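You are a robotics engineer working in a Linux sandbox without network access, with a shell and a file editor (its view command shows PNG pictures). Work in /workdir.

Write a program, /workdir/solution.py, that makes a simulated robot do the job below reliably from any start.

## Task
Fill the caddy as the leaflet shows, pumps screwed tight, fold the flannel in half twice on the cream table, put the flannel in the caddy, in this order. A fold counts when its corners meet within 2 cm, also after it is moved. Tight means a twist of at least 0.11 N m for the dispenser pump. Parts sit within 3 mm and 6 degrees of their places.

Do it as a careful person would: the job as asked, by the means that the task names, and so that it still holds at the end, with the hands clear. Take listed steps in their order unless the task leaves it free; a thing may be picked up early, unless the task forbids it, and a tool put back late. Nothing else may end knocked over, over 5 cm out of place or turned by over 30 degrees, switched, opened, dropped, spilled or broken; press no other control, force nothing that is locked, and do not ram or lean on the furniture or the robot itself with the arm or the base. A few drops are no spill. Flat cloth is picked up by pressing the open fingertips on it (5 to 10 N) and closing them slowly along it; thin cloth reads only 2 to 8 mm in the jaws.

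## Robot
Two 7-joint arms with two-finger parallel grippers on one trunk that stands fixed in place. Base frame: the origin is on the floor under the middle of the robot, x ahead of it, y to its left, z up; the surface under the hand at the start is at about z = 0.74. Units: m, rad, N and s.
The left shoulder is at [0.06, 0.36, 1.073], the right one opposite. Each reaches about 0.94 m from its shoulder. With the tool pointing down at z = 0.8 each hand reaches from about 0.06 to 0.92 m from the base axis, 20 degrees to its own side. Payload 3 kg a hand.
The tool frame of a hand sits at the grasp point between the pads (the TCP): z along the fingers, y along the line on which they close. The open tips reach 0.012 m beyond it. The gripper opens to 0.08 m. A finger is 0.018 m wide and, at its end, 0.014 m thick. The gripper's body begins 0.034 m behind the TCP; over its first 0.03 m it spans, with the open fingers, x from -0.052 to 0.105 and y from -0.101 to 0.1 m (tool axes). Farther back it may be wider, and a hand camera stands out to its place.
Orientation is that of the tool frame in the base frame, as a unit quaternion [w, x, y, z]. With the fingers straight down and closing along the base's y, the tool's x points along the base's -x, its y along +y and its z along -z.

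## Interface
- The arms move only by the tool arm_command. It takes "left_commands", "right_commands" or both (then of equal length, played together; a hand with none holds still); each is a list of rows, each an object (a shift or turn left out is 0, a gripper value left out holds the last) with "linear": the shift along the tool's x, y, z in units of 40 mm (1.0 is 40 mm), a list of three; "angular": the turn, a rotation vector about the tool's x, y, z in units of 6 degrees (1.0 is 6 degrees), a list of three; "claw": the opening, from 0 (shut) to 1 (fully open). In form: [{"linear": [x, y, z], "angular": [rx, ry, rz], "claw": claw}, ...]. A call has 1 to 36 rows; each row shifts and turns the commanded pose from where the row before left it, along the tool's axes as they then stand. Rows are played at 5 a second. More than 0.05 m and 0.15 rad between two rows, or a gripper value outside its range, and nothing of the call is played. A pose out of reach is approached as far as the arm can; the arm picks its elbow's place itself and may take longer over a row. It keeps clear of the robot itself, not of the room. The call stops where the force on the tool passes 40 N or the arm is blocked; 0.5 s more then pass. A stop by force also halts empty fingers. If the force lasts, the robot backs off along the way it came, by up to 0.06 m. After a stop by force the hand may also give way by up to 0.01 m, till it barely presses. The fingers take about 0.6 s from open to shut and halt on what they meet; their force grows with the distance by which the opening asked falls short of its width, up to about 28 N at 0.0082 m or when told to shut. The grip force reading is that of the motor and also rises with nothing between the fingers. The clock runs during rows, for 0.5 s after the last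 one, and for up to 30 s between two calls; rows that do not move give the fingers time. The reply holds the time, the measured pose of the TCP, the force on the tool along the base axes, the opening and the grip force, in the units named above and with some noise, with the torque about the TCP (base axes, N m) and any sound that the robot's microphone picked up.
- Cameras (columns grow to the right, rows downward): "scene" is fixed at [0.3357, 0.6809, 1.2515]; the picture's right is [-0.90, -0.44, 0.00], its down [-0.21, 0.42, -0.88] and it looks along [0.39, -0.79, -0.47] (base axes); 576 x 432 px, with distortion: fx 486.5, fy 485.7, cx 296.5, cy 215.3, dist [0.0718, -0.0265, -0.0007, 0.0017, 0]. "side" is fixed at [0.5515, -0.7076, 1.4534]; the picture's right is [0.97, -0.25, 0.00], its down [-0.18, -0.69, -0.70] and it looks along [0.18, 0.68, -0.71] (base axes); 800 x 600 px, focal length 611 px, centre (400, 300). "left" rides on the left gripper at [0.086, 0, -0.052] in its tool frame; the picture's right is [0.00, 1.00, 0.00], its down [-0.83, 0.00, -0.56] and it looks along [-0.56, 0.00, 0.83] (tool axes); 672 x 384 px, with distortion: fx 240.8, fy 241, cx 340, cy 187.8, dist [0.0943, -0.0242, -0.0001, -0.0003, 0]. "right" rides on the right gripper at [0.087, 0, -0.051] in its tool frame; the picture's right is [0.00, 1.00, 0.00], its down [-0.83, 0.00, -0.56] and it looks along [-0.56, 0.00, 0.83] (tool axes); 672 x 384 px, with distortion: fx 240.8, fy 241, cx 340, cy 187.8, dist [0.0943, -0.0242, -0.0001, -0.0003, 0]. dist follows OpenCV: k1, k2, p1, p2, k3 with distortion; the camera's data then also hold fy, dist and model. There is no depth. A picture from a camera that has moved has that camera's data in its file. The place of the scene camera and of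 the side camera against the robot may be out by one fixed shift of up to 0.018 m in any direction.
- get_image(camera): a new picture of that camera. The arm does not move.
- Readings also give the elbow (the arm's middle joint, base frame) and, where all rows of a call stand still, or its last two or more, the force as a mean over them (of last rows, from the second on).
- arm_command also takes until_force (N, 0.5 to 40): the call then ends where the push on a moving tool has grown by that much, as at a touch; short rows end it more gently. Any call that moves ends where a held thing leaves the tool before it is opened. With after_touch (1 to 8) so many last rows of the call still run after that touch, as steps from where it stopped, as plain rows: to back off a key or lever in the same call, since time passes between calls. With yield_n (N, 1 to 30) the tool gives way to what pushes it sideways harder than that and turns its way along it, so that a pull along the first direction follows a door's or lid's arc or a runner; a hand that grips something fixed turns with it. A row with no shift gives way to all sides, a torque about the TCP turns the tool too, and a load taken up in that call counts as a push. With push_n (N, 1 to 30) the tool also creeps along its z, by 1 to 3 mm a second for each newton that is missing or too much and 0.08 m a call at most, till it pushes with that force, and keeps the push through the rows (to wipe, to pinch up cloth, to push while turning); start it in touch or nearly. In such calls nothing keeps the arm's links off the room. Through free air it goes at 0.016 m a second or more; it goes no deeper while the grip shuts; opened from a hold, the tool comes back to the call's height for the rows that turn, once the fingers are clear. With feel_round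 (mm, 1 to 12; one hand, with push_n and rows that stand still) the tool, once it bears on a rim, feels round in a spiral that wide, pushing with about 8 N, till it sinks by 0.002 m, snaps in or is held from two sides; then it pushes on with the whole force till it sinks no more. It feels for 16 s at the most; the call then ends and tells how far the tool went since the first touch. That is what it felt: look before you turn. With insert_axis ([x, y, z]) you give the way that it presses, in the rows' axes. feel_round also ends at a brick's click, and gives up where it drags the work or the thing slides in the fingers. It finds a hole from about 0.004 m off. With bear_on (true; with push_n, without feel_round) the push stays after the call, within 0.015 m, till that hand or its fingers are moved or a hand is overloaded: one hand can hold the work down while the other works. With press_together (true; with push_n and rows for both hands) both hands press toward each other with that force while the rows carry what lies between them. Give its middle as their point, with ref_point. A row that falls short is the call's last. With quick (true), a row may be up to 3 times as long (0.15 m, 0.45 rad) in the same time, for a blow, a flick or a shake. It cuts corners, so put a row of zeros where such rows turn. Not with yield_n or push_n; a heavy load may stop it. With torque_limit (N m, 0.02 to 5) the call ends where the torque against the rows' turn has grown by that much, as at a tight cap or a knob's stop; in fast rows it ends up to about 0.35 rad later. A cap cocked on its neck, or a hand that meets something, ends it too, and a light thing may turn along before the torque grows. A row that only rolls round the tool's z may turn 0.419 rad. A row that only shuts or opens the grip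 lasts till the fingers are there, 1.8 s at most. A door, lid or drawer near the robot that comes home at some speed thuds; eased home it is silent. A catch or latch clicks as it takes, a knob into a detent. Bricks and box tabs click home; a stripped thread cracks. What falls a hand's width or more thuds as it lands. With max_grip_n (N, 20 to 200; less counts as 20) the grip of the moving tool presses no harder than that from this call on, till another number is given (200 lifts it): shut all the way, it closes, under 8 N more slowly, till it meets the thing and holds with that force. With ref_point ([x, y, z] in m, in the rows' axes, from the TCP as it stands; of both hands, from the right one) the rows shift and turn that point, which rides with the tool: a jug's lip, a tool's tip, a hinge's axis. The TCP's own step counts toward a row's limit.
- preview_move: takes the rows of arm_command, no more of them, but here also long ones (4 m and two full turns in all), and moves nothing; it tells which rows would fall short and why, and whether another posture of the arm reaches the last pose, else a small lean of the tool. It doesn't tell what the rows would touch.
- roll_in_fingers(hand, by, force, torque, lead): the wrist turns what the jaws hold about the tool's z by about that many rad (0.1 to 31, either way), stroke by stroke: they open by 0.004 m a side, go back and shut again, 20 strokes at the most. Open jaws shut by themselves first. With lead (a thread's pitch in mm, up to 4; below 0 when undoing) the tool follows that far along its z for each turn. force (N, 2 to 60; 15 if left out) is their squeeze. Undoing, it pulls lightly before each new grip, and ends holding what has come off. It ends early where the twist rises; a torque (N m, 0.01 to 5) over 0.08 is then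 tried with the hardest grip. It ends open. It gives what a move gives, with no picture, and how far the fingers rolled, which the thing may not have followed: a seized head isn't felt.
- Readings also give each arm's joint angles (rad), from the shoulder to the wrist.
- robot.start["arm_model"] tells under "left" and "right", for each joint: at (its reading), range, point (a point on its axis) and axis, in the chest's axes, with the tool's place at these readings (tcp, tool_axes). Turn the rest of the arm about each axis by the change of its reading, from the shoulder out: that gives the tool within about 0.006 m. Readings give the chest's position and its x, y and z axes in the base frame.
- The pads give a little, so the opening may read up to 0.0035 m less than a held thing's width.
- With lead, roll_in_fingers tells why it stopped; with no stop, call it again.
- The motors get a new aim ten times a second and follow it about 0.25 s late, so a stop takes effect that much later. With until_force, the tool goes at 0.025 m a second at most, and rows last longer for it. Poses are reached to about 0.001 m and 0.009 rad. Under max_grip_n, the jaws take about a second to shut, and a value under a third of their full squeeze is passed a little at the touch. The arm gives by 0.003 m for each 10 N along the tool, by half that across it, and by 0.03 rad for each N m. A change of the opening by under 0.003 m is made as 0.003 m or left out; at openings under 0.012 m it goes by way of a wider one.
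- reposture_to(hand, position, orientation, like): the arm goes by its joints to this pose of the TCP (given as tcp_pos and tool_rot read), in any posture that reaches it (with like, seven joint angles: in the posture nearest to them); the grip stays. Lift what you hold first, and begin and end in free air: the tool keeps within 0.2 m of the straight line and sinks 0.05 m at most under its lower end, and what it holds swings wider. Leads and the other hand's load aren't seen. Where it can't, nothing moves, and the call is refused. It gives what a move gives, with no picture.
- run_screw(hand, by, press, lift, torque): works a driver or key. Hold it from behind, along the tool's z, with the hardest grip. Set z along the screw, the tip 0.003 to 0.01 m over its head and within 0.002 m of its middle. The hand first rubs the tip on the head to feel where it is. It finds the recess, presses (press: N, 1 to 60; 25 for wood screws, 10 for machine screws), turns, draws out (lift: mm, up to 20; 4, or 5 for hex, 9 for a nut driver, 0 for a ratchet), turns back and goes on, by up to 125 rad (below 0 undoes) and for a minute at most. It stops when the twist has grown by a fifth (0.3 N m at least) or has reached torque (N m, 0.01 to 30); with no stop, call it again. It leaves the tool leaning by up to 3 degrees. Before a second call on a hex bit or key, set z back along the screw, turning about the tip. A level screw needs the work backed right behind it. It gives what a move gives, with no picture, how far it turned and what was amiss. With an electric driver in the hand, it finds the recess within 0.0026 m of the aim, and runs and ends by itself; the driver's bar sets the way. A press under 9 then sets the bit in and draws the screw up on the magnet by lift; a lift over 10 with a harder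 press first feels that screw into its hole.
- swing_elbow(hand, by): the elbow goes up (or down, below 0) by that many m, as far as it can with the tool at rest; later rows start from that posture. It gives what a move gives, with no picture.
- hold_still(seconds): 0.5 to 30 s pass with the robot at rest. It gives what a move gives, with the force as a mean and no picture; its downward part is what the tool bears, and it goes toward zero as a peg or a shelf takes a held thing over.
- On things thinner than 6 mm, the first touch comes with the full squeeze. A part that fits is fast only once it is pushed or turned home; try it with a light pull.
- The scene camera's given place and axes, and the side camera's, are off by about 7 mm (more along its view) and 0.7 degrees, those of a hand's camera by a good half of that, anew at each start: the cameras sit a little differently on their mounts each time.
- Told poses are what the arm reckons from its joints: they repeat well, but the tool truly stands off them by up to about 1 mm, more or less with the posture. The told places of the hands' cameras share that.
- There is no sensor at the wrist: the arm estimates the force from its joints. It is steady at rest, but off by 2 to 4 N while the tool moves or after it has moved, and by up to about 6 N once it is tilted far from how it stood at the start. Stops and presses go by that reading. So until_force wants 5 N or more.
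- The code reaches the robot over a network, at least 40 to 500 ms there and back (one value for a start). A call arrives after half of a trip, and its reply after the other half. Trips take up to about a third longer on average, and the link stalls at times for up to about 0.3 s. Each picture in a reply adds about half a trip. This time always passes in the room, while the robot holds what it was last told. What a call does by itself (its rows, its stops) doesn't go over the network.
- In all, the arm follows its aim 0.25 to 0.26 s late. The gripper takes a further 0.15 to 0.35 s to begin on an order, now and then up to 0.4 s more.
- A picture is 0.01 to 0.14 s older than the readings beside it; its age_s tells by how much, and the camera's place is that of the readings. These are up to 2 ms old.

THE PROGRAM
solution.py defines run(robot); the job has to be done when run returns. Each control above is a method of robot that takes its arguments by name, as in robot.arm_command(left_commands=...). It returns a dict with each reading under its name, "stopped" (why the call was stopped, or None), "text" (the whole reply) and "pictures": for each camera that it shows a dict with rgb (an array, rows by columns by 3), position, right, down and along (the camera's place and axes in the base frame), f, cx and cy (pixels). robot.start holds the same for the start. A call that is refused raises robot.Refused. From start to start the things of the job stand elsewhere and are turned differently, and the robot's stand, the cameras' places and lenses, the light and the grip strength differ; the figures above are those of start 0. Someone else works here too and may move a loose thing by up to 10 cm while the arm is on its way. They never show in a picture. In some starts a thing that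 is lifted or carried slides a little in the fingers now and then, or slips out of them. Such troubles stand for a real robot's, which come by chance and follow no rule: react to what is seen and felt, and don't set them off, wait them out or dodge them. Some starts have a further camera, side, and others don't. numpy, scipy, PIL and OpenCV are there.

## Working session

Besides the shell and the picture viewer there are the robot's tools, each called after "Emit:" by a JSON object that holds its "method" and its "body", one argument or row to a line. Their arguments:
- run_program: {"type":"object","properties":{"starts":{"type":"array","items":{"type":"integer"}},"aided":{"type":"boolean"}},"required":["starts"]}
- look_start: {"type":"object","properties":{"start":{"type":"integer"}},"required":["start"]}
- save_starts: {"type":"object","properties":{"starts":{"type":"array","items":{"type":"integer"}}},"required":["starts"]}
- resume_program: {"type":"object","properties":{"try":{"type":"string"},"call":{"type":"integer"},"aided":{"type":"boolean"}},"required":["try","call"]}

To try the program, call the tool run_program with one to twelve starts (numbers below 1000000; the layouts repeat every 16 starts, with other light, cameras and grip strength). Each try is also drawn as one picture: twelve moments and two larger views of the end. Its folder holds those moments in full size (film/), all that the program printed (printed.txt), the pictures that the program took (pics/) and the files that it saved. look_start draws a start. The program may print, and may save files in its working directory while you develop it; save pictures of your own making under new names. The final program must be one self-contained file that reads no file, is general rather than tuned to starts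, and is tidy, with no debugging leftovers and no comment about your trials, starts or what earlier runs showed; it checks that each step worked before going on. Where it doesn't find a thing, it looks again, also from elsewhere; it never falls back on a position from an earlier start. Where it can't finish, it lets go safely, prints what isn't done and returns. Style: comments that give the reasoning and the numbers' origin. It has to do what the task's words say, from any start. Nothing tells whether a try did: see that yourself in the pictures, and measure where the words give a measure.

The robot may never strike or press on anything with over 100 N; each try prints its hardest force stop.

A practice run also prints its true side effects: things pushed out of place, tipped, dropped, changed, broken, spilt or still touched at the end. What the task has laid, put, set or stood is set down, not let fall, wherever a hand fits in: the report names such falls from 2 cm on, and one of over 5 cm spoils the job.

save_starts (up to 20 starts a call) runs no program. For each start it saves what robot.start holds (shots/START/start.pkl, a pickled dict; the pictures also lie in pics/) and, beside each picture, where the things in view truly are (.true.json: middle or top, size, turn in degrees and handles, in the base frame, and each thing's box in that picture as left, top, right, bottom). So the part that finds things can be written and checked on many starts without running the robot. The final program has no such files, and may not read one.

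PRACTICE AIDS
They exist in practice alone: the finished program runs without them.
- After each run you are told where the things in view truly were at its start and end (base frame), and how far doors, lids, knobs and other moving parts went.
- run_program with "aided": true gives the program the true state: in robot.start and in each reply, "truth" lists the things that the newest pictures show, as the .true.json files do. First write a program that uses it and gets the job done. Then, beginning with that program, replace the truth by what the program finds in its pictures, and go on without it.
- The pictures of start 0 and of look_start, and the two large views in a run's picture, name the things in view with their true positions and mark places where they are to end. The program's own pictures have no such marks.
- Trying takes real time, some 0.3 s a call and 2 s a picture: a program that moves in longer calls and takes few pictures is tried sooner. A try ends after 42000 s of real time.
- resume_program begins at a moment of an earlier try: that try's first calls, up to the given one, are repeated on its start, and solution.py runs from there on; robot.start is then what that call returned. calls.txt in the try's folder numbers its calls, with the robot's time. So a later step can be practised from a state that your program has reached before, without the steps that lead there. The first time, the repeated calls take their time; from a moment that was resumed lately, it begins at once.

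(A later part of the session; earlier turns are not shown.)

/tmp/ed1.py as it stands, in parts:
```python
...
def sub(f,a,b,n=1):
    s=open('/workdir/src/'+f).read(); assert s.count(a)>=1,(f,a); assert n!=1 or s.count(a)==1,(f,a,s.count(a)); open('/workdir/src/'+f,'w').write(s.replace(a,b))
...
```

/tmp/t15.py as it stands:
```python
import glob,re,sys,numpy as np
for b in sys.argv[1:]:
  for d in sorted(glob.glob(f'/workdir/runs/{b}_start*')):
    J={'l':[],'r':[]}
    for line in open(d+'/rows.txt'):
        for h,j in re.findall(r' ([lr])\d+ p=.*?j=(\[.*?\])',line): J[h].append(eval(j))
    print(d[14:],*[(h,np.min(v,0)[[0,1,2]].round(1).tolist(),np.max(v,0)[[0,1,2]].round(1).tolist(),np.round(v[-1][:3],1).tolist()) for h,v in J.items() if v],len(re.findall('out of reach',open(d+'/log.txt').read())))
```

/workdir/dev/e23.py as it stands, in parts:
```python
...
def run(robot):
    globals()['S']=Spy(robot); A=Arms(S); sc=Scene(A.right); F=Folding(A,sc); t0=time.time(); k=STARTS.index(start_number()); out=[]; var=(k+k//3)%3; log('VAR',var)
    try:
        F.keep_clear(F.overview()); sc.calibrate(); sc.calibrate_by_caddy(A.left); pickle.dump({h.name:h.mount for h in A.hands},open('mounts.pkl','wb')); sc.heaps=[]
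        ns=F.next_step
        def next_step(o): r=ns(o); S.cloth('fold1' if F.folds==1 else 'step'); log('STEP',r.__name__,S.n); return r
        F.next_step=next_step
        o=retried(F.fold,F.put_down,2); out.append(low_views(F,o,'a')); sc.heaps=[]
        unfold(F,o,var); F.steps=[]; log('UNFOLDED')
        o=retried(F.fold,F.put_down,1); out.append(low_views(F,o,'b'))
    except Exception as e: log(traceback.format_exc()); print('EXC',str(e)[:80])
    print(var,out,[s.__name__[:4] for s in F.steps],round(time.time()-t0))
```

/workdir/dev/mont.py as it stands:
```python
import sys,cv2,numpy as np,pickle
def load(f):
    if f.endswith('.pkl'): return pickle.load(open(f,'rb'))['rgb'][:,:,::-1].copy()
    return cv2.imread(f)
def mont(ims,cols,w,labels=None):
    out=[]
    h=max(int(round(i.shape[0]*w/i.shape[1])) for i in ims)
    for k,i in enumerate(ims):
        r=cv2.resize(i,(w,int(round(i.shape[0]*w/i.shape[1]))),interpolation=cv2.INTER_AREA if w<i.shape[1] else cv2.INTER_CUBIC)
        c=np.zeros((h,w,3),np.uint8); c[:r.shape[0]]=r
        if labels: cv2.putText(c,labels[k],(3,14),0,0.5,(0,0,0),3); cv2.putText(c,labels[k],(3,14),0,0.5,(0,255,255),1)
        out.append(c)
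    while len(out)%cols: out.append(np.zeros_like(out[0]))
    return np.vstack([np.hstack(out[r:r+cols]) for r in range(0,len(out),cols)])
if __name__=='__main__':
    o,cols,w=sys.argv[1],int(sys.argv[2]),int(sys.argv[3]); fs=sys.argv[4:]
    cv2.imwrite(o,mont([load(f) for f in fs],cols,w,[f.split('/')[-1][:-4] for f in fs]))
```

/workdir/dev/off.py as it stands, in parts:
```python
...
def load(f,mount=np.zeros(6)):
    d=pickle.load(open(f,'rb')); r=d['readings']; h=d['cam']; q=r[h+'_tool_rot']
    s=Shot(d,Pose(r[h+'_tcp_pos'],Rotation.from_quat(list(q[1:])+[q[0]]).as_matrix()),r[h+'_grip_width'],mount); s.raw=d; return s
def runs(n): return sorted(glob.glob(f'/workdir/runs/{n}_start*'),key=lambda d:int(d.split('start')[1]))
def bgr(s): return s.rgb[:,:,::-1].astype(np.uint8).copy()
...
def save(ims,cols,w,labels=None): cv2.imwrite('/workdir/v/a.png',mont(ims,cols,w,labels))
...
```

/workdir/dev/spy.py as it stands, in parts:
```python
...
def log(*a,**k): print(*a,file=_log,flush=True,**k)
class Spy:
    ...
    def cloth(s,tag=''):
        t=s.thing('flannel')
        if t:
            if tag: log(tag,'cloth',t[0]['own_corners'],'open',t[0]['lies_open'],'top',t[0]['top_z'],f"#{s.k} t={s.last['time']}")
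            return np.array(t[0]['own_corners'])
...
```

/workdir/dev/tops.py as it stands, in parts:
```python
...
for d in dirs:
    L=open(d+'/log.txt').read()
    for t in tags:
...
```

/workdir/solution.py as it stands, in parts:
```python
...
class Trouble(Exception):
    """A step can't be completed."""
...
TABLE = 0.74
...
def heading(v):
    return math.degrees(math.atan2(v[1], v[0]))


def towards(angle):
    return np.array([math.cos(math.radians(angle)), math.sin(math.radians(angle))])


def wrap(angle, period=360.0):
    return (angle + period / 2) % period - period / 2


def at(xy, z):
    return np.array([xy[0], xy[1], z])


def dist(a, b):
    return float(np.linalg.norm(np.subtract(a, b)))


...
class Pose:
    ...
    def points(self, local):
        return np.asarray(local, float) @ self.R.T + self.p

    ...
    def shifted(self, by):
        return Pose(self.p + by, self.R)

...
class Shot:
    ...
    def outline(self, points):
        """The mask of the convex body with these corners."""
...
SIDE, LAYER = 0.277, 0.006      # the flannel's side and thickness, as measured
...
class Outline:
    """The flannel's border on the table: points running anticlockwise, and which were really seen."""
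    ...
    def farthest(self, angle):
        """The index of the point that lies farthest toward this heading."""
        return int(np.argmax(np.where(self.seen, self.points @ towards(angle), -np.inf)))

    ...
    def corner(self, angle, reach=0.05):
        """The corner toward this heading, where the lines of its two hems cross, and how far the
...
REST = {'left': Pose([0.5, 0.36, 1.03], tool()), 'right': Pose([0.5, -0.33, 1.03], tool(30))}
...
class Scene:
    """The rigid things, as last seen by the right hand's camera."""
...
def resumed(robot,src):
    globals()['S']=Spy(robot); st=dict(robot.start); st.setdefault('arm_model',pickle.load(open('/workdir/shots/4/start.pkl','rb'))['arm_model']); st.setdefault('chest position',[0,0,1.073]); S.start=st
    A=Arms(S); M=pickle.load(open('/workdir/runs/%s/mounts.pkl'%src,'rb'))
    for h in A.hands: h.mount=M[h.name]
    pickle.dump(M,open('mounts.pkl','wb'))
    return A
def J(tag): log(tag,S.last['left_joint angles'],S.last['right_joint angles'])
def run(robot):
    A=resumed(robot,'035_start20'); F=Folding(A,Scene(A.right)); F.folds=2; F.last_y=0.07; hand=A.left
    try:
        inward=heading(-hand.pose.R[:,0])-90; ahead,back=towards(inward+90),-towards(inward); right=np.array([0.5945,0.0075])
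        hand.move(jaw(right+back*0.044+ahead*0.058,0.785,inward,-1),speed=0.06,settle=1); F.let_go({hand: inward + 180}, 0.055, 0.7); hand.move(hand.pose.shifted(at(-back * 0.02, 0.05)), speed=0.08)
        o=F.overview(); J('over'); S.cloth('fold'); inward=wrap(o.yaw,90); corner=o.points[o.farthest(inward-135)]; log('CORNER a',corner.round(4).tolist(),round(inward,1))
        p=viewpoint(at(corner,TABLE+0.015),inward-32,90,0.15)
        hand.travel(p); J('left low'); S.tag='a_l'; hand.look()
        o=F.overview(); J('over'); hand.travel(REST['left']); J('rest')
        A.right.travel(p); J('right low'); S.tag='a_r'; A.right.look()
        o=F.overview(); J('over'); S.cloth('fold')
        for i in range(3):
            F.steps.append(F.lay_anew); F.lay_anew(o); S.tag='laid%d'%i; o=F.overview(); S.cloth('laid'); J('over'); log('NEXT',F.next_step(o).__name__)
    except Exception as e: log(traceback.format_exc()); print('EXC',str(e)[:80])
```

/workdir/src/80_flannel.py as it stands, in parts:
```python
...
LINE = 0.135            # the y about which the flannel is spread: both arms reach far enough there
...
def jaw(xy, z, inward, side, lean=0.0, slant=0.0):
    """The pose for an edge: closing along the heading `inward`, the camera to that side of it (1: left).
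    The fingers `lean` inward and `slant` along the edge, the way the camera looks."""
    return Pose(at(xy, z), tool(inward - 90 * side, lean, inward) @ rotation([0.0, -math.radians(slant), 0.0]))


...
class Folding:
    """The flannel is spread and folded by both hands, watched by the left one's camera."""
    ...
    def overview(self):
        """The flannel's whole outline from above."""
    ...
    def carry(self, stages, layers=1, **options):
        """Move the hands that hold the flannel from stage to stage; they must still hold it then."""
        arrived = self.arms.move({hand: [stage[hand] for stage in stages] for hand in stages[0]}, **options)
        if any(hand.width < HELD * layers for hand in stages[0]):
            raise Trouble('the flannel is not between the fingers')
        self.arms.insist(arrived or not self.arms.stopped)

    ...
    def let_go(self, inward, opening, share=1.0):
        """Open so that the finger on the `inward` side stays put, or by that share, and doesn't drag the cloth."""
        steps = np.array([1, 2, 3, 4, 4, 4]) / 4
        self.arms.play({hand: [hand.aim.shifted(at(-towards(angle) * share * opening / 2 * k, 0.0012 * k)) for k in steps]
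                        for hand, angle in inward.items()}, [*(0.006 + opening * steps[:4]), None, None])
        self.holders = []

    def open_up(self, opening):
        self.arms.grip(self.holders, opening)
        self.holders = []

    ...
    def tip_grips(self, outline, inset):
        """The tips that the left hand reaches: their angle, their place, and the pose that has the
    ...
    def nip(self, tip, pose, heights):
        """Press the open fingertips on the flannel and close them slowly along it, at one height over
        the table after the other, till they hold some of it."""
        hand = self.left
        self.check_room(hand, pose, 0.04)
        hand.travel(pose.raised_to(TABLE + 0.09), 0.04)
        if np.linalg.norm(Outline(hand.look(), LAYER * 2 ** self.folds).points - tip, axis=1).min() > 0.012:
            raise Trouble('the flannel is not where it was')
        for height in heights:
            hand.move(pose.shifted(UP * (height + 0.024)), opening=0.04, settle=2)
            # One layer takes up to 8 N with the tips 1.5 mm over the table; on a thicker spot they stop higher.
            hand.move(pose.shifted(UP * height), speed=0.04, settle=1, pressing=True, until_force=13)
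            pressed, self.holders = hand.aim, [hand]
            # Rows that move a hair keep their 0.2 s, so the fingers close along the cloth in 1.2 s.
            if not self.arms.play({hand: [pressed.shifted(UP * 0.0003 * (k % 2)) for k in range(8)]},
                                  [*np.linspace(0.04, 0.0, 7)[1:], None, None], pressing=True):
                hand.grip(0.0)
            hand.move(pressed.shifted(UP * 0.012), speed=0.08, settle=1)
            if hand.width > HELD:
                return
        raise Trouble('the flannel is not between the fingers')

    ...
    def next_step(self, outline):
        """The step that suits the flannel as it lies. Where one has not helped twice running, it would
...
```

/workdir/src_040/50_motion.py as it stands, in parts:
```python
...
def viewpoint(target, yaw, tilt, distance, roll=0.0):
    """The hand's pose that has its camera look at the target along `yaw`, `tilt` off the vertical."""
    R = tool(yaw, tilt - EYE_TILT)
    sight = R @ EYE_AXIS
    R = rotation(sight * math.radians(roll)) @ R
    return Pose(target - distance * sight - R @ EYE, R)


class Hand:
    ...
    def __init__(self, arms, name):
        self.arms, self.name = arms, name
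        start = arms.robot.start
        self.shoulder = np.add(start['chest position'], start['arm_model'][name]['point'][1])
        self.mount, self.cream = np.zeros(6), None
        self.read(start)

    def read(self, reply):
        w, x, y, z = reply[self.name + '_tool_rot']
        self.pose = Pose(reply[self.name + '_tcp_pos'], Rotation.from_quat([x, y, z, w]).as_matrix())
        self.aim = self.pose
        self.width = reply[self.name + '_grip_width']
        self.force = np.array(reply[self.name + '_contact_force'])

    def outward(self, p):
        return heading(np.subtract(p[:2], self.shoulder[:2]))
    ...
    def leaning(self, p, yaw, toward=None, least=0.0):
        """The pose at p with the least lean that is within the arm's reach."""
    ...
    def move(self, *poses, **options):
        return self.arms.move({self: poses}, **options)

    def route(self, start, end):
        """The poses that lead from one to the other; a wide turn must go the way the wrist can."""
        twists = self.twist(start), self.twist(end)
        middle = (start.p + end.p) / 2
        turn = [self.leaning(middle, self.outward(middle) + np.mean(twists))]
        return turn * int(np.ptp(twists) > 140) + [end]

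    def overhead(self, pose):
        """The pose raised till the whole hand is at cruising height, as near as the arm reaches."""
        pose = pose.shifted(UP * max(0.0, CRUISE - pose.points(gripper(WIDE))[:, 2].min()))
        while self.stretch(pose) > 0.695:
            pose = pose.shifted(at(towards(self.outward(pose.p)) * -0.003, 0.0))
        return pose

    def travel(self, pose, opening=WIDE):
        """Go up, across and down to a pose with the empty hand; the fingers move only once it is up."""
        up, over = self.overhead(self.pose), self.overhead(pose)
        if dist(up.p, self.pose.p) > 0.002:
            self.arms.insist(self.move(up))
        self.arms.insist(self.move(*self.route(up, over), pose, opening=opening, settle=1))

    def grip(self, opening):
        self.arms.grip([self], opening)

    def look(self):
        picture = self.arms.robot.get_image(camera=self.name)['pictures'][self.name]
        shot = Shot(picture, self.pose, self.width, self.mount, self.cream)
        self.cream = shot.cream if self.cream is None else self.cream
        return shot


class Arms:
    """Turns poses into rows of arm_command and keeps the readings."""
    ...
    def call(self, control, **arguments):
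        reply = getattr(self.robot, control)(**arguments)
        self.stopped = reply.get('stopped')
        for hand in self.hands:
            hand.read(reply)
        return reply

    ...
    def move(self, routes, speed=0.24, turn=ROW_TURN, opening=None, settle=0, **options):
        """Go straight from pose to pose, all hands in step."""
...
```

View /workdir/v/a.png

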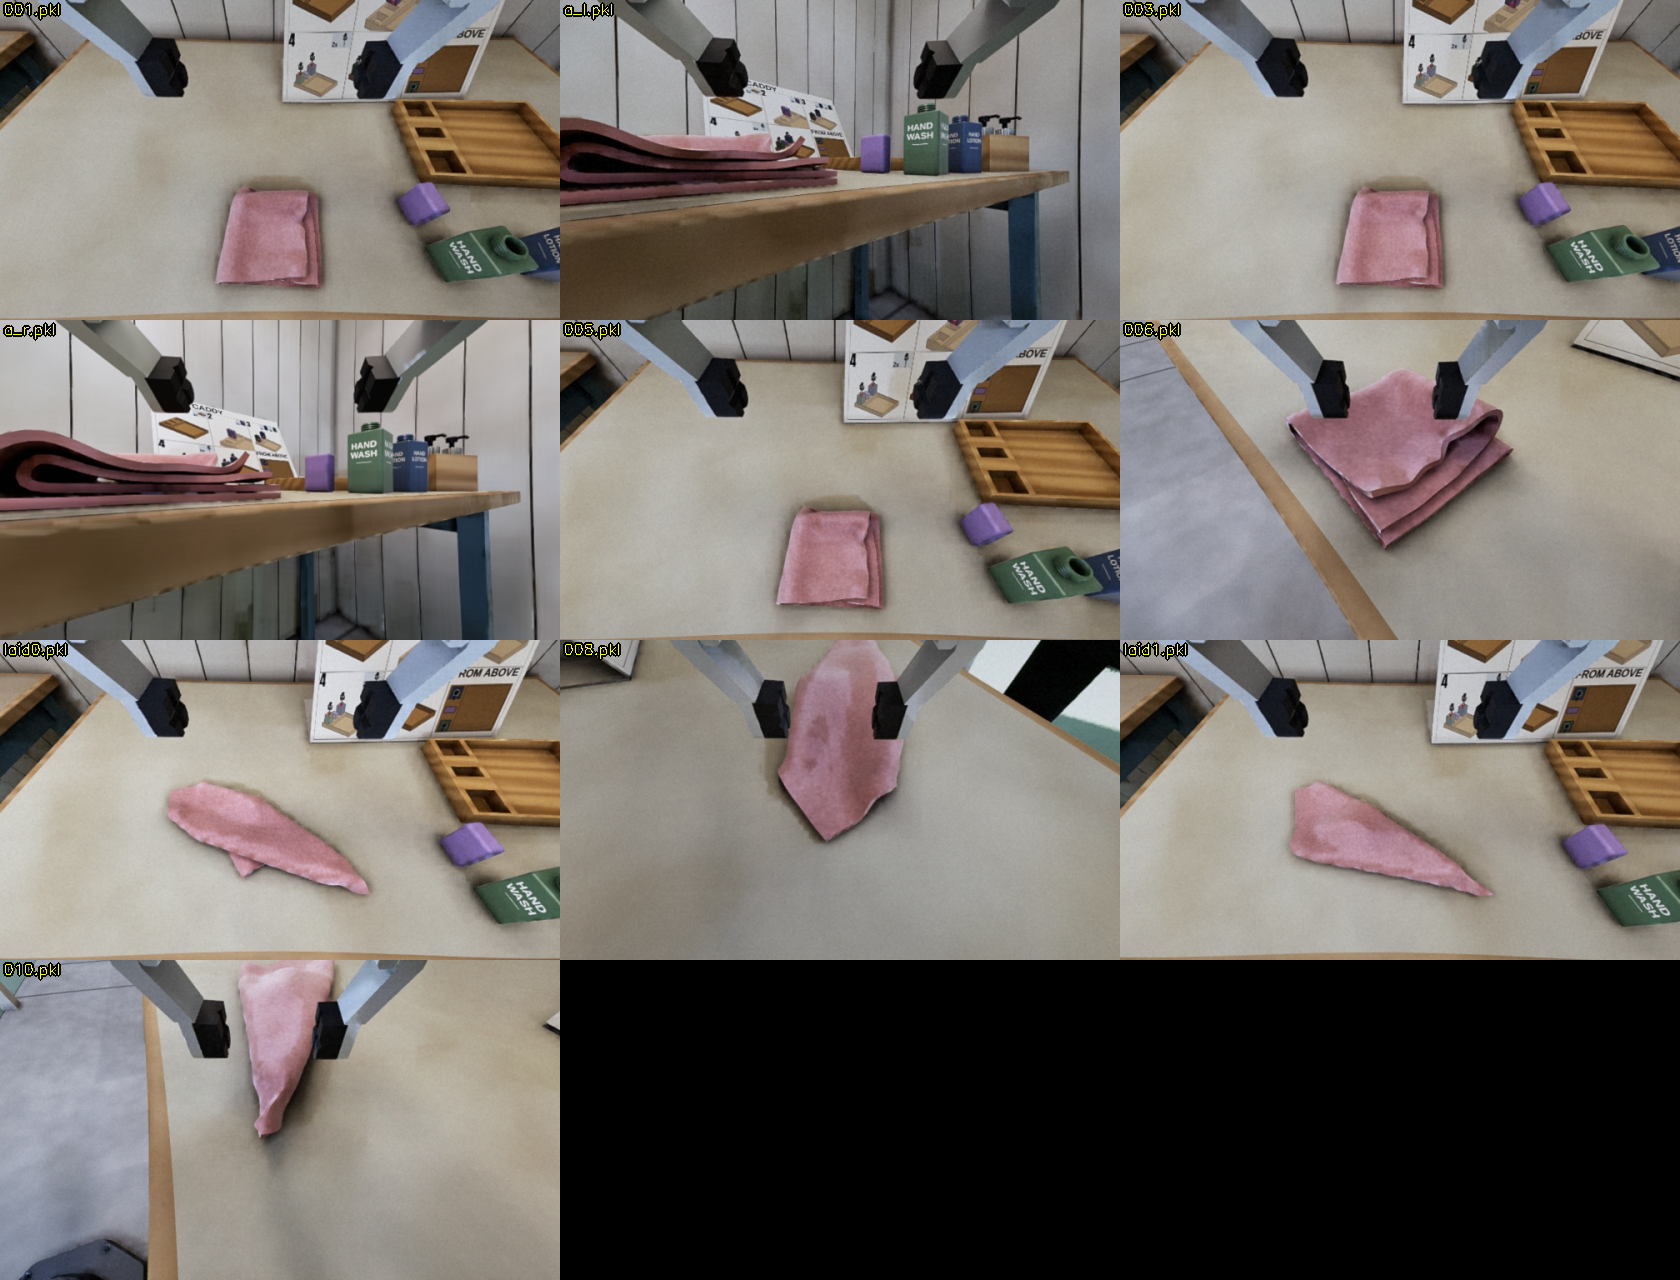

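```bash
cd /workdir; for k in 0 21 48 4 16 37 52; do echo $k; sed -n '/UNFOLDED/,$p' runs/040_start$k/log.txt | grep -a -E '^step cloth' | head -1| cut -c1-150; grep -a '^fold cloth' runs/040_start$k/log.txt | cut -c1-150; done; grep -a -E 'laid|hang' runs/039*/log.txt runs/038*/log.txt | cut -c1-200; echo; for k in 0 4 5; do grep -a -E '^step cloth' runs/040_start$k/log.txt | head -3| cut -c1-150; done; cat > /tmp/v13.py <<'E'
from off import *
import re
ims=[];lab=[]
for k in (0,21,48,4,16,37):
    d=f'/workdir/runs/040_start{k}'
    L=open(d+'/log.txt').read(); L1=L[L.find('UNFOLDED'):]
    for name,n in re.findall(r'STEP (\S+) (\d+)',L1)[:1]:
        ims.append(bgr(load(f'{d}/shot_{int(n):03d}.pkl'))[::-1,::-1]); lab.append(d[23:]+' '+name)
L=open(d+'/log.txt').read()
for name,n in re.findall(r'STEP (\S+) (\d+)',L)[:3]:
    ims.append(bgr(load(f'{d}/shot_{int(n):03d}.pkl'))[::-1,::-1]); lab.append(d[23:]+' '+name)
save(ims,3,520,lab)
E
./py /tmp/v13.py
```

```text
0
step cloth [[0.643, 0.152, 0.751], [0.639, 0.288, 0.743], [0.719, 0.48, 0.743], [0.631, 0.326, 0.745]] open 0.42 top 0.793 #90 t=166.8
fold cloth [[0.601, -0.005, 0.763], [0.601, -0.005, 0.755], [0.599, 0.002, 0.748], [0.606, -0.002, 0.743]] open 0.26 top 0.782 #81 t=141.7
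21
step cloth [[0.655, -0.014, 0.754], [0.62, 0.144, 0.744], [0.745, 0.222, 0.743], [0.603, 0.15, 0.743]] open 0.43 top 0.783 #93 t=174.7
fold cloth [[0.603, 0.0, 0.766], [0.607, 0.0, 0.755], [0.61, -0.003, 0.748], [0.604, 0.0, 0.743]] open 0.26 top 0.786 #81 t=145.1
48
step cloth [[0.631, 0.147, 0.757], [0.653, 0.36, 0.748], [0.756, 0.378, 0.743], [0.641, 0.31, 0.743]] open 0.46 top 0.785 #95 t=202.1
fold cloth [[0.603, 0.011, 0.763], [0.612, 0.011, 0.756], [0.607, 0.006, 0.748], [0.609, 0.003, 0.743]] open 0.26 top 0.782 #81 t=159.8
4
step cloth [[0.636, 0.175, 0.761], [0.707, 0.286, 0.742], [0.838, 0.474, 0.745], [0.7, 0.301, 0.743]] open 0.43 top 0.785 #92 t=174.6
fold cloth [[0.605, 0.003, 0.766], [0.608, 0.006, 0.756], [0.602, 0.001, 0.748], [0.607, -0.001, 0.743]] open 0.26 top 0.786 #82 t=141.9
16
step cloth [[0.629, 0.189, 0.762], [0.692, 0.3, 0.742], [0.854, 0.446, 0.744], [0.729, 0.346, 0.743]] open 0.39 top 0.786 #91 t=198.5
fold cloth [[0.603, 0.013, 0.762], [0.603, 0.022, 0.755], [0.606, 0.003, 0.749], [0.606, 0.003, 0.743]] open 0.26 top 0.786 #81 t=164.2
37
step cloth [[0.661, -0.012, 0.745], [0.722, 0.153, 0.743], [0.657, 0.357, 0.743], [0.706, 0.142, 0.743]] open 0.4 top 0.778 #91 t=170.4
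fold cloth [[0.608, 0.0, 0.767], [0.613, -0.003, 0.755], [0.602, 0.004, 0.748], [0.609, 0.002, 0.743]] open 0.27 top 0.785 #81 t=139.5
52
step cloth [[0.627, 0.185, 0.773], [0.679, 0.361, 0.743], [0.908, 0.372, 0.743], [0.671, 0.361, 0.743]] open 0.51 top 0.781 #91 t=162.8
fold cloth [[0.599, 0.004, 0.765], [0.606, 0.007, 0.756], [0.608, 0.001, 0.749], [0.605, 0.001, 0.743]] open 0.27 top 0.785 #81 t=136.3
runs/039_start20/log.txt:#12 shot hang left
runs/039_start20/log.txt:hang [0.6208 0.4054 1.1   ] 0.0035 [[23, -10, 254], [-7, -13, 24], [136, -3, -91]]
runs/039_start20/log.txt:hang cloth [[0.6, 0.405, 1.088], [0.57, 0.402, 0.858], [0.713, 0.412, 0.743], [0.577, 0.415, 0.834]] open 0.16 top 1.098 #12 t=171.7
runs/039_start20/log.txt:#16 shot laid left
runs/039_start20/log.txt:laid cloth [[0.822, 0.065, 0.756], [0.771, 0.179, 0.743], [0.734, 0.378, 0.764], [0.669, 0.261, 0.746]] open 0.36 top 0.777 #16 t=185.3

step cloth [[0.864, 0.297, 0.744], [0.808, 0.173, 0.743], [0.818, 0.22, 0.769], [0.692, 0.39, 0.743]] open 0.31 top 0.798 #21 t=31.9
step cloth [[0.616, 0.261, 0.743], [0.789, 0.281, 0.743], [0.861, 0.127, 0.743], [0.642, 0.002, 0.743]] open 0.56 top 0.789 #30 t=57.1
step cloth [[0.825, 0.263, 0.761], [0.635, 0.265, 0.743], [0.656, -0.014, 0.743], [0.848, -0.005, 0.748]] open 0.81 top 0.761 #43 t=83.1
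step cloth [[0.864, 0.296, 0.744], [0.808, 0.173, 0.743], [0.818, 0.22, 0.769], [0.692, 0.39, 0.743]] open 0.31 top 0.798 #22 t=32.1
step cloth [[0.618, 0.268, 0.743], [0.789, 0.28, 0.743], [0.858, 0.131, 0.743], [0.65, 0.012, 0.743]] open 0.56 top 0.785 #31 t=57.0
step cloth [[0.892, 0.271, 0.745], [0.615, 0.245, 0.743], [0.659, -0.031, 0.743], [0.926, 0.006, 0.75]] open 1.0 top 0.75 #44 t=82.8
step cloth [[0.864, 0.296, 0.744], [0.808, 0.173, 0.743], [0.818, 0.22, 0.769], [0.692, 0.39, 0.743]] open 0.31 top 0.798 #21 t=37.2
step cloth [[0.613, 0.258, 0.743], [0.786, 0.277, 0.743], [0.746, 0.218, 0.767], [0.632, 0.004, 0.743]] open 0.45 top 0.789 #30 t=64.5
step cloth [[0.885, 0.282, 0.746], [0.612, 0.26, 0.743], [0.636, -0.019, 0.743], [0.911, 0.014, 0.749]] open 1.0 top 0.751 #43 t=93.1
```

View /workdir/v/a.png

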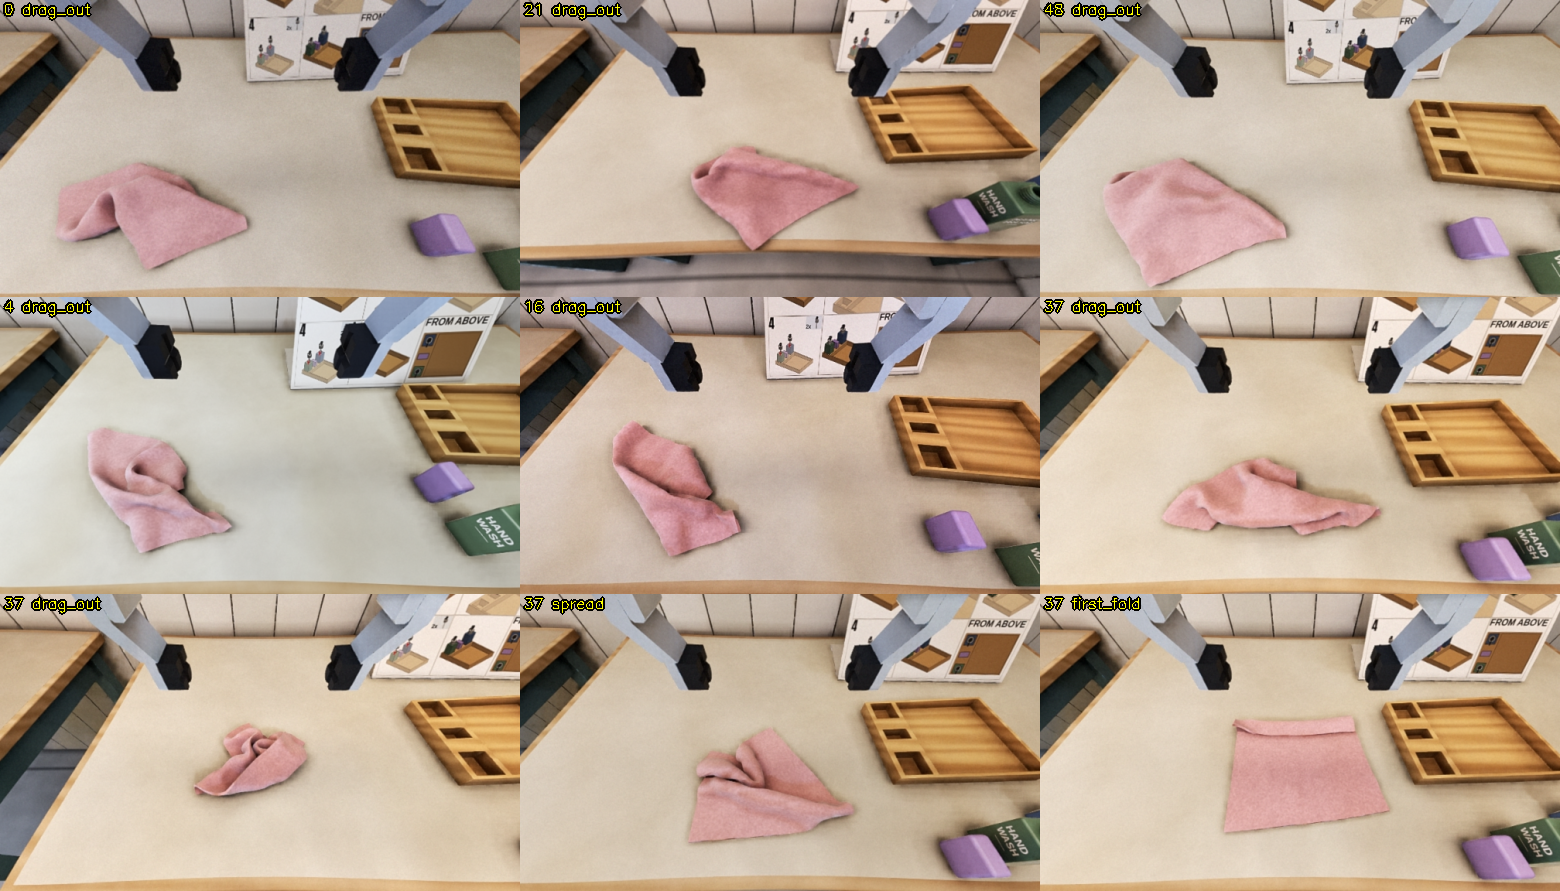

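```bash
cd /workdir; cat > /tmp/e1.py <<'E'
exec(open('/tmp/ed1.py').read())
f='80_flannel.py'
sub(f,'''        if np.linalg.norm(Outline(hand.look(), LAYER * 2 ** self.folds).points - tip, axis=1).min() > 0.012:
            raise Trouble('the flannel is not where it was')
''','''        seen = min(Outline(hand.look(), LAYER * 2 ** self.folds).points, key=lambda point: dist(point, tip))
        if dist(seen, tip) > 0.03:
            raise Trouble('the flannel is not where it was')
        pose = pose.shifted(at(seen - tip, 0.0))
''')
f='50_motion.py'
sub(f,'''        self.force = np.array(reply[self.name + '_contact_force'])
''','''        self.force = np.array(reply[self.name + '_contact_force'])
        self.joints = reply[self.name + '_joint angles']
''')
sub(f,'''    def grip(self, opening):
        self.arms.grip([self], opening)
''','''    def reposture(self, pose, joints):
        x, y, z, w = Rotation.from_matrix(pose.R).as_quat().tolist()
        self.arms.call('reposture_to', hand=self.name, position=pose.p.tolist(), orientation=[w, x, y, z], like=list(joints))

    def grip(self, opening):
        self.arms.grip([self], opening)
''')
E
python3 /tmp/e1.py; cat > dev/e24.py <<'E'
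# ---- level views and unfolding from a resumed state (before the last move of the second fold)
def gaps(c): return np.round(sorted(np.linalg.norm((c[i]-c[j])[:2])*1000 for i in range(4) for j in range(i))).astype(int).tolist()
def resumed(robot,src):
    globals()['S']=Spy(robot); st=dict(robot.start); st.setdefault('arm_model',pickle.load(open('/workdir/shots/4/start.pkl','rb'))['arm_model']); st.setdefault('chest position',[0,0,1.073]); S.start=st
    A=Arms(S); M=pickle.load(open('/workdir/runs/%s/mounts.pkl'%src,'rb'))
    for h in A.hands: h.mount=M[h.name]
    pickle.dump(M,open('mounts.pkl','wb'))
    return A
def J(tag): log(tag,S.last['left_joint angles'],S.last['right_joint angles'])
def anew(self,outline,yaw):
    hand=self.left
    if self.folds == 2:
        _, tip, pose = min(self.tip_grips(outline, 0.04), key=lambda grip: grip[1].sum())
        self.nip(tip, pose, [0.019, 0.016, 0.013])
    else:
        _, tip, pose = min(self.tip_grips(outline, 0.023), key=lambda grip: grip[1][1])
        self.nip(tip, pose, [0.0015])
    self.folds, self.last_y = 0, LINE+0.05
    y0=heading(-hand.pose.R[:, 0]); log('pinch yaw',y0,heading(outline.middle-tip),hand.width)
    lifted = hand.leaning(at(hand.pose.xy, 1.0), y0)
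    way=[hand.leaning(p,yaw+d) for *p,d in ([0.62,0.42,1.16,0],[0.5,0.42,1.14,0],[0.5,0.42,0.92,0],[0.62,0.42,0.8,0],[0.76,0.36,0.775,-30],[0.78,0.22,0.765,-60],[0.7,0.02,0.765,-90])]
    self.carry([{hand: pose} for pose in [lifted, *hand.route(lifted, way[0]),way[1]]], speed=0.15, settle=2)
    self.carry([{hand: pose} for pose in way[2:]], speed=0.15)
    self.open_up(0.06)
def run(robot):
    A=resumed(robot,'035_start20'); F=Folding(A,Scene(A.right)); F.folds=2; F.last_y=0.07; hand=A.left
    try:
        inward=heading(-hand.pose.R[:,0])-90; ahead,back=towards(inward+90),-towards(inward); right=np.array([0.5945,0.0075])
        hand.move(jaw(right+back*0.044+ahead*0.058,0.785,inward,-1),speed=0.06,settle=1); F.let_go({hand: inward + 180}, 0.055, 0.7); hand.move(hand.pose.shifted(at(-back * 0.02, 0.05)), speed=0.08)
        o=F.overview(); J('over'); S.cloth('fold'); inward=wrap(o.yaw,90); corner=o.points[o.farthest(inward-135)]; log('CORNER a',corner.round(4).tolist(),round(inward,1))
        p=viewpoint(at(corner,TABLE+0.015),inward-32,90,0.15)
        hand.travel(REST['left']); j=A.right.joints
        A.right.travel(p); J('right low'); S.tag='a_r'; A.right.look(); A.right.move(A.right.overhead(A.right.pose)); A.right.reposture(REST['right'],j); J('back')
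        o=F.overview(); J('over'); S.cloth('fold')
        for i,yaw in enumerate((90,0,45,110,90,0)):
            anew(F,o,yaw); S.tag='laid%d'%i; o=F.overview(); S.cloth('laid'); F.steps=[0]; log('NEXT',F.next_step(o).__name__)
    except Exception as e: log(traceback.format_exc()); print('EXC',str(e)[:80])
E
cat src/[0-9]*.py dev/spy.py dev/e24.py > solution.py; python3 -m py_compile solution.py
```

```text
(no output)
```

Emit:
{"method": "resume_program", "body": {
  "try": "035_start20",
  "call": 74,
  "aided": true
}}

```text
start 20: the program ran to its end; ended at 208 s after 24 calls; force stops 0; side effects: none; picture: runs/042_start20/film.png
truly, at the start (base frame, m): caddy middle [0.851, -0.329, 0.755], turned -92.0 degrees; hand wash bottle middle [0.633, -0.181, 0.789], turned -79.0 degrees; hand lotion bottle middle [0.636, -0.295, 0.789], turned -102.0 degrees; soap bar middle [0.705, -0.157, 0.771], turned 8.0 degrees; dispenser pump middle [0.639, -0.427, 0.805], turned -108.0 degrees; dispenser pump middle [0.62, -0.484, 0.805], turned -108.0 degrees; flannel middle [0.765, 0.273, 0.761], its own corners [[0.864, 0.296, 0.744], [0.808, 0.173, 0.743], [0.818, 0.22, 0.769], [0.692, 0.39, 0.743]], 31% lying open; cream table top [0.915, -0.02, 0.74], turned -90.0 degrees; caddy top [0.85, -0.36, 0.746], turned -92.0 degrees; pump holder middle [0.636, -0.457, 0.777], turned -108.0 degrees
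truly, at the end (base frame, m): caddy middle [0.851, -0.329, 0.755], turned -92.0 degrees; hand wash bottle middle [0.633, -0.181, 0.789], turned -79.0 degrees; hand lotion bottle middle [0.636, -0.295, 0.789], turned -102.0 degrees; soap bar middle [0.705, -0.157, 0.771], turned 8.0 degrees; dispenser pump middle [0.639, -0.427, 0.805], turned -108.0 degrees; dispenser pump middle [0.62, -0.484, 0.805], turned -108.0 degrees; flannel middle [0.724, 0.181, 0.746], its own corners [[0.704, -0.019, 0.756], [0.596, 0.199, 0.746], [0.815, 0.359, 0.743], [0.625, 0.233, 0.751]], 55% lying open; cream table top [0.915, -0.02, 0.74], turned -90.0 degrees; caddy top [0.85, -0.36, 0.746], turned -92.0 degrees; pump holder middle [0.636, -0.457, 0.777], turned -108.0 degrees; leaflet middle [1.074, -0.16, 0.873], turned -90.0 degrees
EXC an arm fell short of its aim
```

```bash
cd /workdir; grep -v shot runs/042_start20/log.txt | cut -c1-200; cat > /tmp/v12.py <<'E'
from off import *
fs=[f for d in runs(sys.argv[1]) for f in sorted(glob.glob(d+'/shot_%s*.pkl'%sys.argv[2]),key=os.path.getmtime)]
save([bgr(load(f))[::-1,::-1][90:,100:560] for f in fs],int(sys.argv[3]),int(sys.argv[4]),[f[23:].replace('/shot_',' ')[:-4] for f in fs])
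E
./py /tmp/v12.py 042 laid 3 440
```

```text
over [0.96, 0.473, -0.609, 1.642, 0.293, 1.119, 0.272] [0.412, -0.284, -0.333, 2.477, -0.117, 0.941, -0.363]
fold cloth [[0.605, 0.028, 0.774], [0.597, 0.012, 0.759], [0.596, 0.005, 0.749], [0.595, 0.005, 0.743]] open 0.27 top 0.787 #5 t=150.9
CORNER a [0.5955, 0.0078] -4.3
right low [0.819, -0.389, -0.789, 2.471, -0.332, 0.976, 0.257] [1.663, 1.049, -0.866, 1.871, -0.426, 0.637, 2.073]
back [0.819, -0.389, -0.787, 2.471, -0.332, 0.976, 0.257] [0.389, -0.284, -0.312, 2.478, -0.108, 0.937, -0.377]
over [0.963, 0.48, -0.62, 1.637, 0.302, 1.126, 0.264] [0.389, -0.279, -0.312, 2.473, -0.106, 0.939, -0.375]
fold cloth [[0.605, 0.028, 0.774], [0.597, 0.012, 0.759], [0.596, 0.005, 0.749], [0.595, 0.005, 0.743]] open 0.27 top 0.787 #12 t=168.1
pinch yaw 47.64579898505882 41.93497279317466 0.0064
laid cloth [[0.704, -0.019, 0.756], [0.596, 0.199, 0.746], [0.815, 0.359, 0.743], [0.625, 0.233, 0.751]] open 0.55 top 0.759 #23 t=204.6
NEXT spread
#24 t=208.1 left hand out of reach, approached as far as the arm can: row 11 (row 11: joint 1 at its end (1 is at the shoulder); short by 0.007 m and 0.052 rad)
Traceback (most recent call last):
  File "solution.py", line 2229, in run
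    anew(F,o,yaw); S.tag='laid%d'%i; o=F.overview(); S.cloth('laid'); F.steps=[0]; log('NEXT',F.next_step(o).__name__)
    ~~~~^^^^^^^^^
  File "solution.py", line 2210, in anew
    self.nip(tip, pose, [0.0015])
    ~~~~~~~~^^^^^^^^^^^^^^^^^^^^^
  File "solution.py", line 1823, in nip
    hand.travel(pose.raised_to(TABLE + 0.09), 0.04)
    ~~~~~~~~~~~^^^^^^^^^^^^^^^^^^^^^^^^^^^^^^^^^^^^
  File "solution.py", line 816, in travel
    self.arms.insist(self.move(*self.route(up, over), pose, opening=opening, settle=1))
    ~~~~~~~~~~~~~~~~^^^^^^^^^^^^^^^^^^^^^^^^^^^^^^^^^^^^^^^^^^^^^^^^^^^^^^^^^^^^^^^^^^^
  File "solution.py", line 885, in insist
    raise Trouble(self.stopped or 'an arm fell short of its aim')
<run_path>.Trouble: an arm fell short of its aim
```

View /workdir/v/a.png

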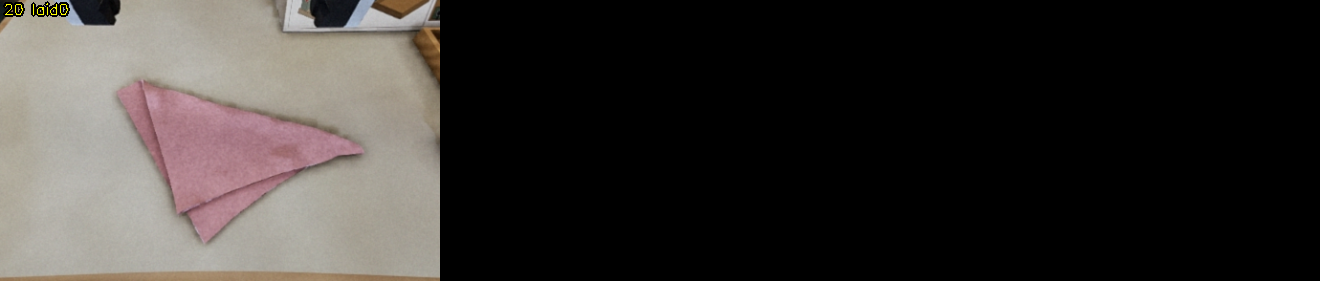

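```bash
cd /workdir; tail -9 runs/042_start20/rows.txt | cut -c1-220; python3 /tmp/t15.py 034; cat /tmp/ik.py | head -40; grep -a -m3 -A0 'p=\[0.52' runs/040_start0/rows.txt | cut -c1-330; ./py - <<'E'
import pickle
s=pickle.load(open('/workdir/shots/4/start.pkl','rb')); print(s['arm_model']['left']['range'], s['arm_model']['left']['at'])
E
```

```text
#15 t=174.1 arm_ l3 p=[0.6258, 0.0351, 0.7947] F=[-1.5, 1.3, 1.0] w=0.04 g=0.3 j=[1.047, 0.822, -0.576, 1.761, 0.628, 0.749, 0.984] 
#16 t=176.0 arm_ l4 p=[0.6256, 0.0342, 0.7718] F=[-1.0, 0.7, 1.0] w=0.04 g=0.1 j=[1.025, 0.867, -0.545, 1.74, 0.644, 0.719, 0.969] 
#17 t=184.5 arm_ l8 p=[0.6256, 0.0343, 0.7717] F=[-0.8, -0.9, 2.2] w=0.0066 g=4.3 j=[1.025, 0.867, -0.545, 1.74, 0.644, 0.719, 0.969] 
#18 t=185.7 arm_ l2 p=[0.6254, 0.0349, 0.7833] F=[-0.5, 1.3, 1.7] w=0.0064 g=4.1 j=[1.033, 0.841, -0.555, 1.752, 0.63, 0.733, 0.976] 
#19 t=192.3 arm_ l29 p=[0.5003, 0.4189, 1.1408] F=[0.3, 0.8, 1.9] w=0.0064 g=3.5 j=[0.894, -0.583, -0.852, 2.244, -0.443, 1.335, 1.815] 
#20 t=200.1 arm_ l33 p=[0.7001, 0.0196, 0.7649] F=[0.8, 1.6, 0.1] w=0.0064 g=3.7 j=[2.861, -1.593, -1.78, 1.299, -1.538, 1.367, 1.016] 
#21 t=201.8 arm_ l1 p=[0.6998, 0.0193, 0.7653] F=[1.9, 0.6, 0.8] w=0.0598 g=0.0 j=[2.855, -1.592, -1.78, 1.306, -1.539, 1.36, 1.019] 
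#22 t=204.6 arm_ l9 p=[0.659, 0.1864, 1.0192] F=[0.5, 0.5, 0.1] w=0.0799 g=0.1 j=[2.311, -1.251, -1.461, 1.752, -1.232, 1.611, 0.948] r9 p=[0.5, -0.3298, 1.0299] F=[-1.1, -0.3, 1.5] w=0.0801 g=0.0 j=[0.387, -0.281, -0.31
#24 t=208.1 arm_ l15 p=[0.711, 0.0183, 0.9156] F=[0.0, 0.4, 2.4] w=0.0398 g=0.0 j=[2.855, -1.468, -1.576, 1.278, -1.466, 1.59, -0.377] left hand out of reach, approached as far as the arm can: row 11 (row 11: joint 1 at 
034_start124 ('l', [-0.3, -0.4, -0.8], [1.0, 1.0, 0.5], [0.8, -0.4, -0.8]) ('r', [-0.3, -0.4, -0.5], [1.6, 1.3, 0.4], [0.0, -0.3, 0.0]) 0
034_start125 ('l', [-0.4, -0.4, -0.8], [1.0, 1.0, 0.6], [0.8, -0.4, -0.8]) ('r', [-0.6, -0.4, -0.3], [1.2, 1.3, 0.7], [-0.2, -0.3, 0.3]) 0
034_start126 ('l', [-0.4, -0.4, -0.8], [1.0, 1.0, 0.6], [0.8, -0.4, -0.8]) ('r', [-0.3, -0.4, -0.5], [1.2, 1.3, 0.6], [-0.2, -0.3, 0.2]) 0
034_start127 ('l', [-0.3, -0.4, -0.8], [1.0, 1.0, 0.5], [0.8, -0.4, -0.8]) ('r', [-0.4, -0.4, -0.8], [1.2, 1.3, 0.6], [-0.2, -0.3, 0.3]) 0
034_start128 ('l', [-0.4, -0.4, -0.8], [1.0, 1.0, 0.6], [0.8, -0.4, -0.8]) ('r', [-0.3, -0.4, -0.4], [1.2, 1.3, 0.6], [-0.2, -0.3, 0.2]) 0
034_start129 ('l', [-0.3, -0.4, -0.8], [1.0, 1.0, 0.5], [0.8, -0.4, -0.8]) ('r', [-0.6, -0.4, -0.3], [1.1, 1.3, 0.7], [-0.3, -0.3, 0.4]) 0
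034_start130 ('l', [-0.3, -0.4, -0.9], [1.0, 1.0, 0.5], [0.9, -0.4, -0.9]) ('r', [-0.2, -0.4, -1.0], [2.1, 1.5, 0.5], [0.1, -0.3, -0.0]) 0
034_start131 ('l', [-0.4, -0.4, -0.8], [1.0, 1.0, 0.5], [0.8, -0.4, -0.8]) ('r', [-0.2, -0.4, -0.6], [1.2, 1.3, 0.6], [-0.2, -0.3, 0.2]) 0
034_start134 ('l', [-0.3, -0.4, -0.8], [1.0, 1.0, 0.5], [0.8, -0.4, -0.8]) ('r', [-0.4, -0.4, -0.4], [1.4, 1.3, 0.7], [-0.0, -0.3, 0.1]) 0
034_start136 ('l', [-0.3, -0.4, -0.8], [1.0, 1.0, 0.5], [0.8, -0.4, -0.8]) ('r', [-0.3, -0.4, -0.6], [1.3, 1.3, 0.5], [-0.1, -0.3, 0.2]) 0
034_start137 ('l', [-0.4, -0.4, -0.8], [1.0, 1.0, 0.6], [0.9, -0.4, -0.8]) ('r', [-0.6, -0.4, -0.4], [1.3, 1.3, 0.6], [-0.1, -0.3, 0.2]) 0
034_start138 ('l', [-0.4, -0.4, -0.8], [1.0, 1.0, 0.5], [0.8, -0.4, -0.8]) ('r', [-0.5, -0.4, -0.3], [1.2, 1.3, 0.7], [-0.2, -0.3, 0.3]) 0
from off import *
from scipy.optimize import least_squares
st=pickle.load(open('/workdir/shots/0/start.pkl','rb'))
def model(h):
    m=st['arm_model'][h]; return m
def fk(h,q,all=False):
    m=model(h); T=Pose([0,0,0],np.eye(3)); pts=[]
    for a,p,ax,qq in zip(m['at'],m['point'],m['axis'],q):
        R=rotation(np.array(ax)*(qq-a)); p=np.array(p); pts.append(T.points(p)+st['chest position']); T=T@Pose(p-R@p,R)
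    P=(T@Pose(m['tcp'],np.array(m['tool_axes']).T)).shifted(np.array(st['chest position']))
    return (P,pts) if all else P
def ik(h,pose,q0,margin=0.03):
    rg=np.array(model(h)['range']); q0=np.clip(q0,rg[:,0]+margin+1e-3,rg[:,1]-margin-1e-3)
    f=lambda q:np.r_[(fk(h,q).p-pose.p)*100,rotvec(fk(h,q).R.T@pose.R)*30,(q-q0)*0.01]
    r=least_squares(f,q0,bounds=(rg[:,0]+margin,rg[:,1]-margin)); return r.x,np.linalg.norm(r.fun[:6])
if __name__=='__main__':
  print(np.array(model('right')['range']).T, np.array(model('left')['range']).T)
  for h,side in(('right',-1),('right',1),('left',1),('left',-1)):
    for y in (0.04,):
      q=np.array(model(h)['at'])
      for th in (0,15,30,45,60,70,80,90):
        q,e=ik(h,jaw([0.55,y],0.755,0,side,th),q); print(h,side,y,th,q,'%.2f'%e,fk(h,q,1)[1][3])
  q=np.array(model('right')['at'])
  for th in (0,30,45,60,70):
        q,e=ik('right',jaw([0.76,-0.3],0.82,0,-1,th),q); print(th,q,'%.2f'%e)
#39 t=72.8 arm_ l19 p=[0.5192, 0.2485, 0.9701] F=[0.0, -2.3, -2.0] w=0.0048 g=6.6 j=[0.41, -0.082, -0.171, 2.45, -0.023, 0.77, -1.314] r19 p=[0.5202, 0.0217, 0.971] F=[0.8, 0.7, -0.2] w=0.0065 g=6.7 j=[0.599, 0.262, 0.099, 1.995, -0.035, 0.89, -0.857] 
--
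#52 t=98.5 arm_ l20 p=[0.5198, 0.2617, 0.9692] F=[-1.4, -1.4, -0.2] w=0.0042 g=28.1 j=[0.623, -0.094, -0.415, 2.461, -0.049, 0.761, -1.325] r20 p=[0.5201, 0.0115, 0.9698] F=[0.4, 0.3, 0.3] w=0.0059 g=5.7 j=[0.627, 0.243, 0.056, 2.025, -0.024, 0.876, -0.874] 
[[-2.86234, 2.86234], [-1.72788, 1.72788], [-2.86234, 2.86234], [0.10472, 3.03687], [-2.86234, 2.86234], [-0.57596, 3.12414], [-3.64774, 2.07694]] [0.23771, 0.06894, 0.13404, 1.90887, -0.00977, 1.16483, 0.37525]
```

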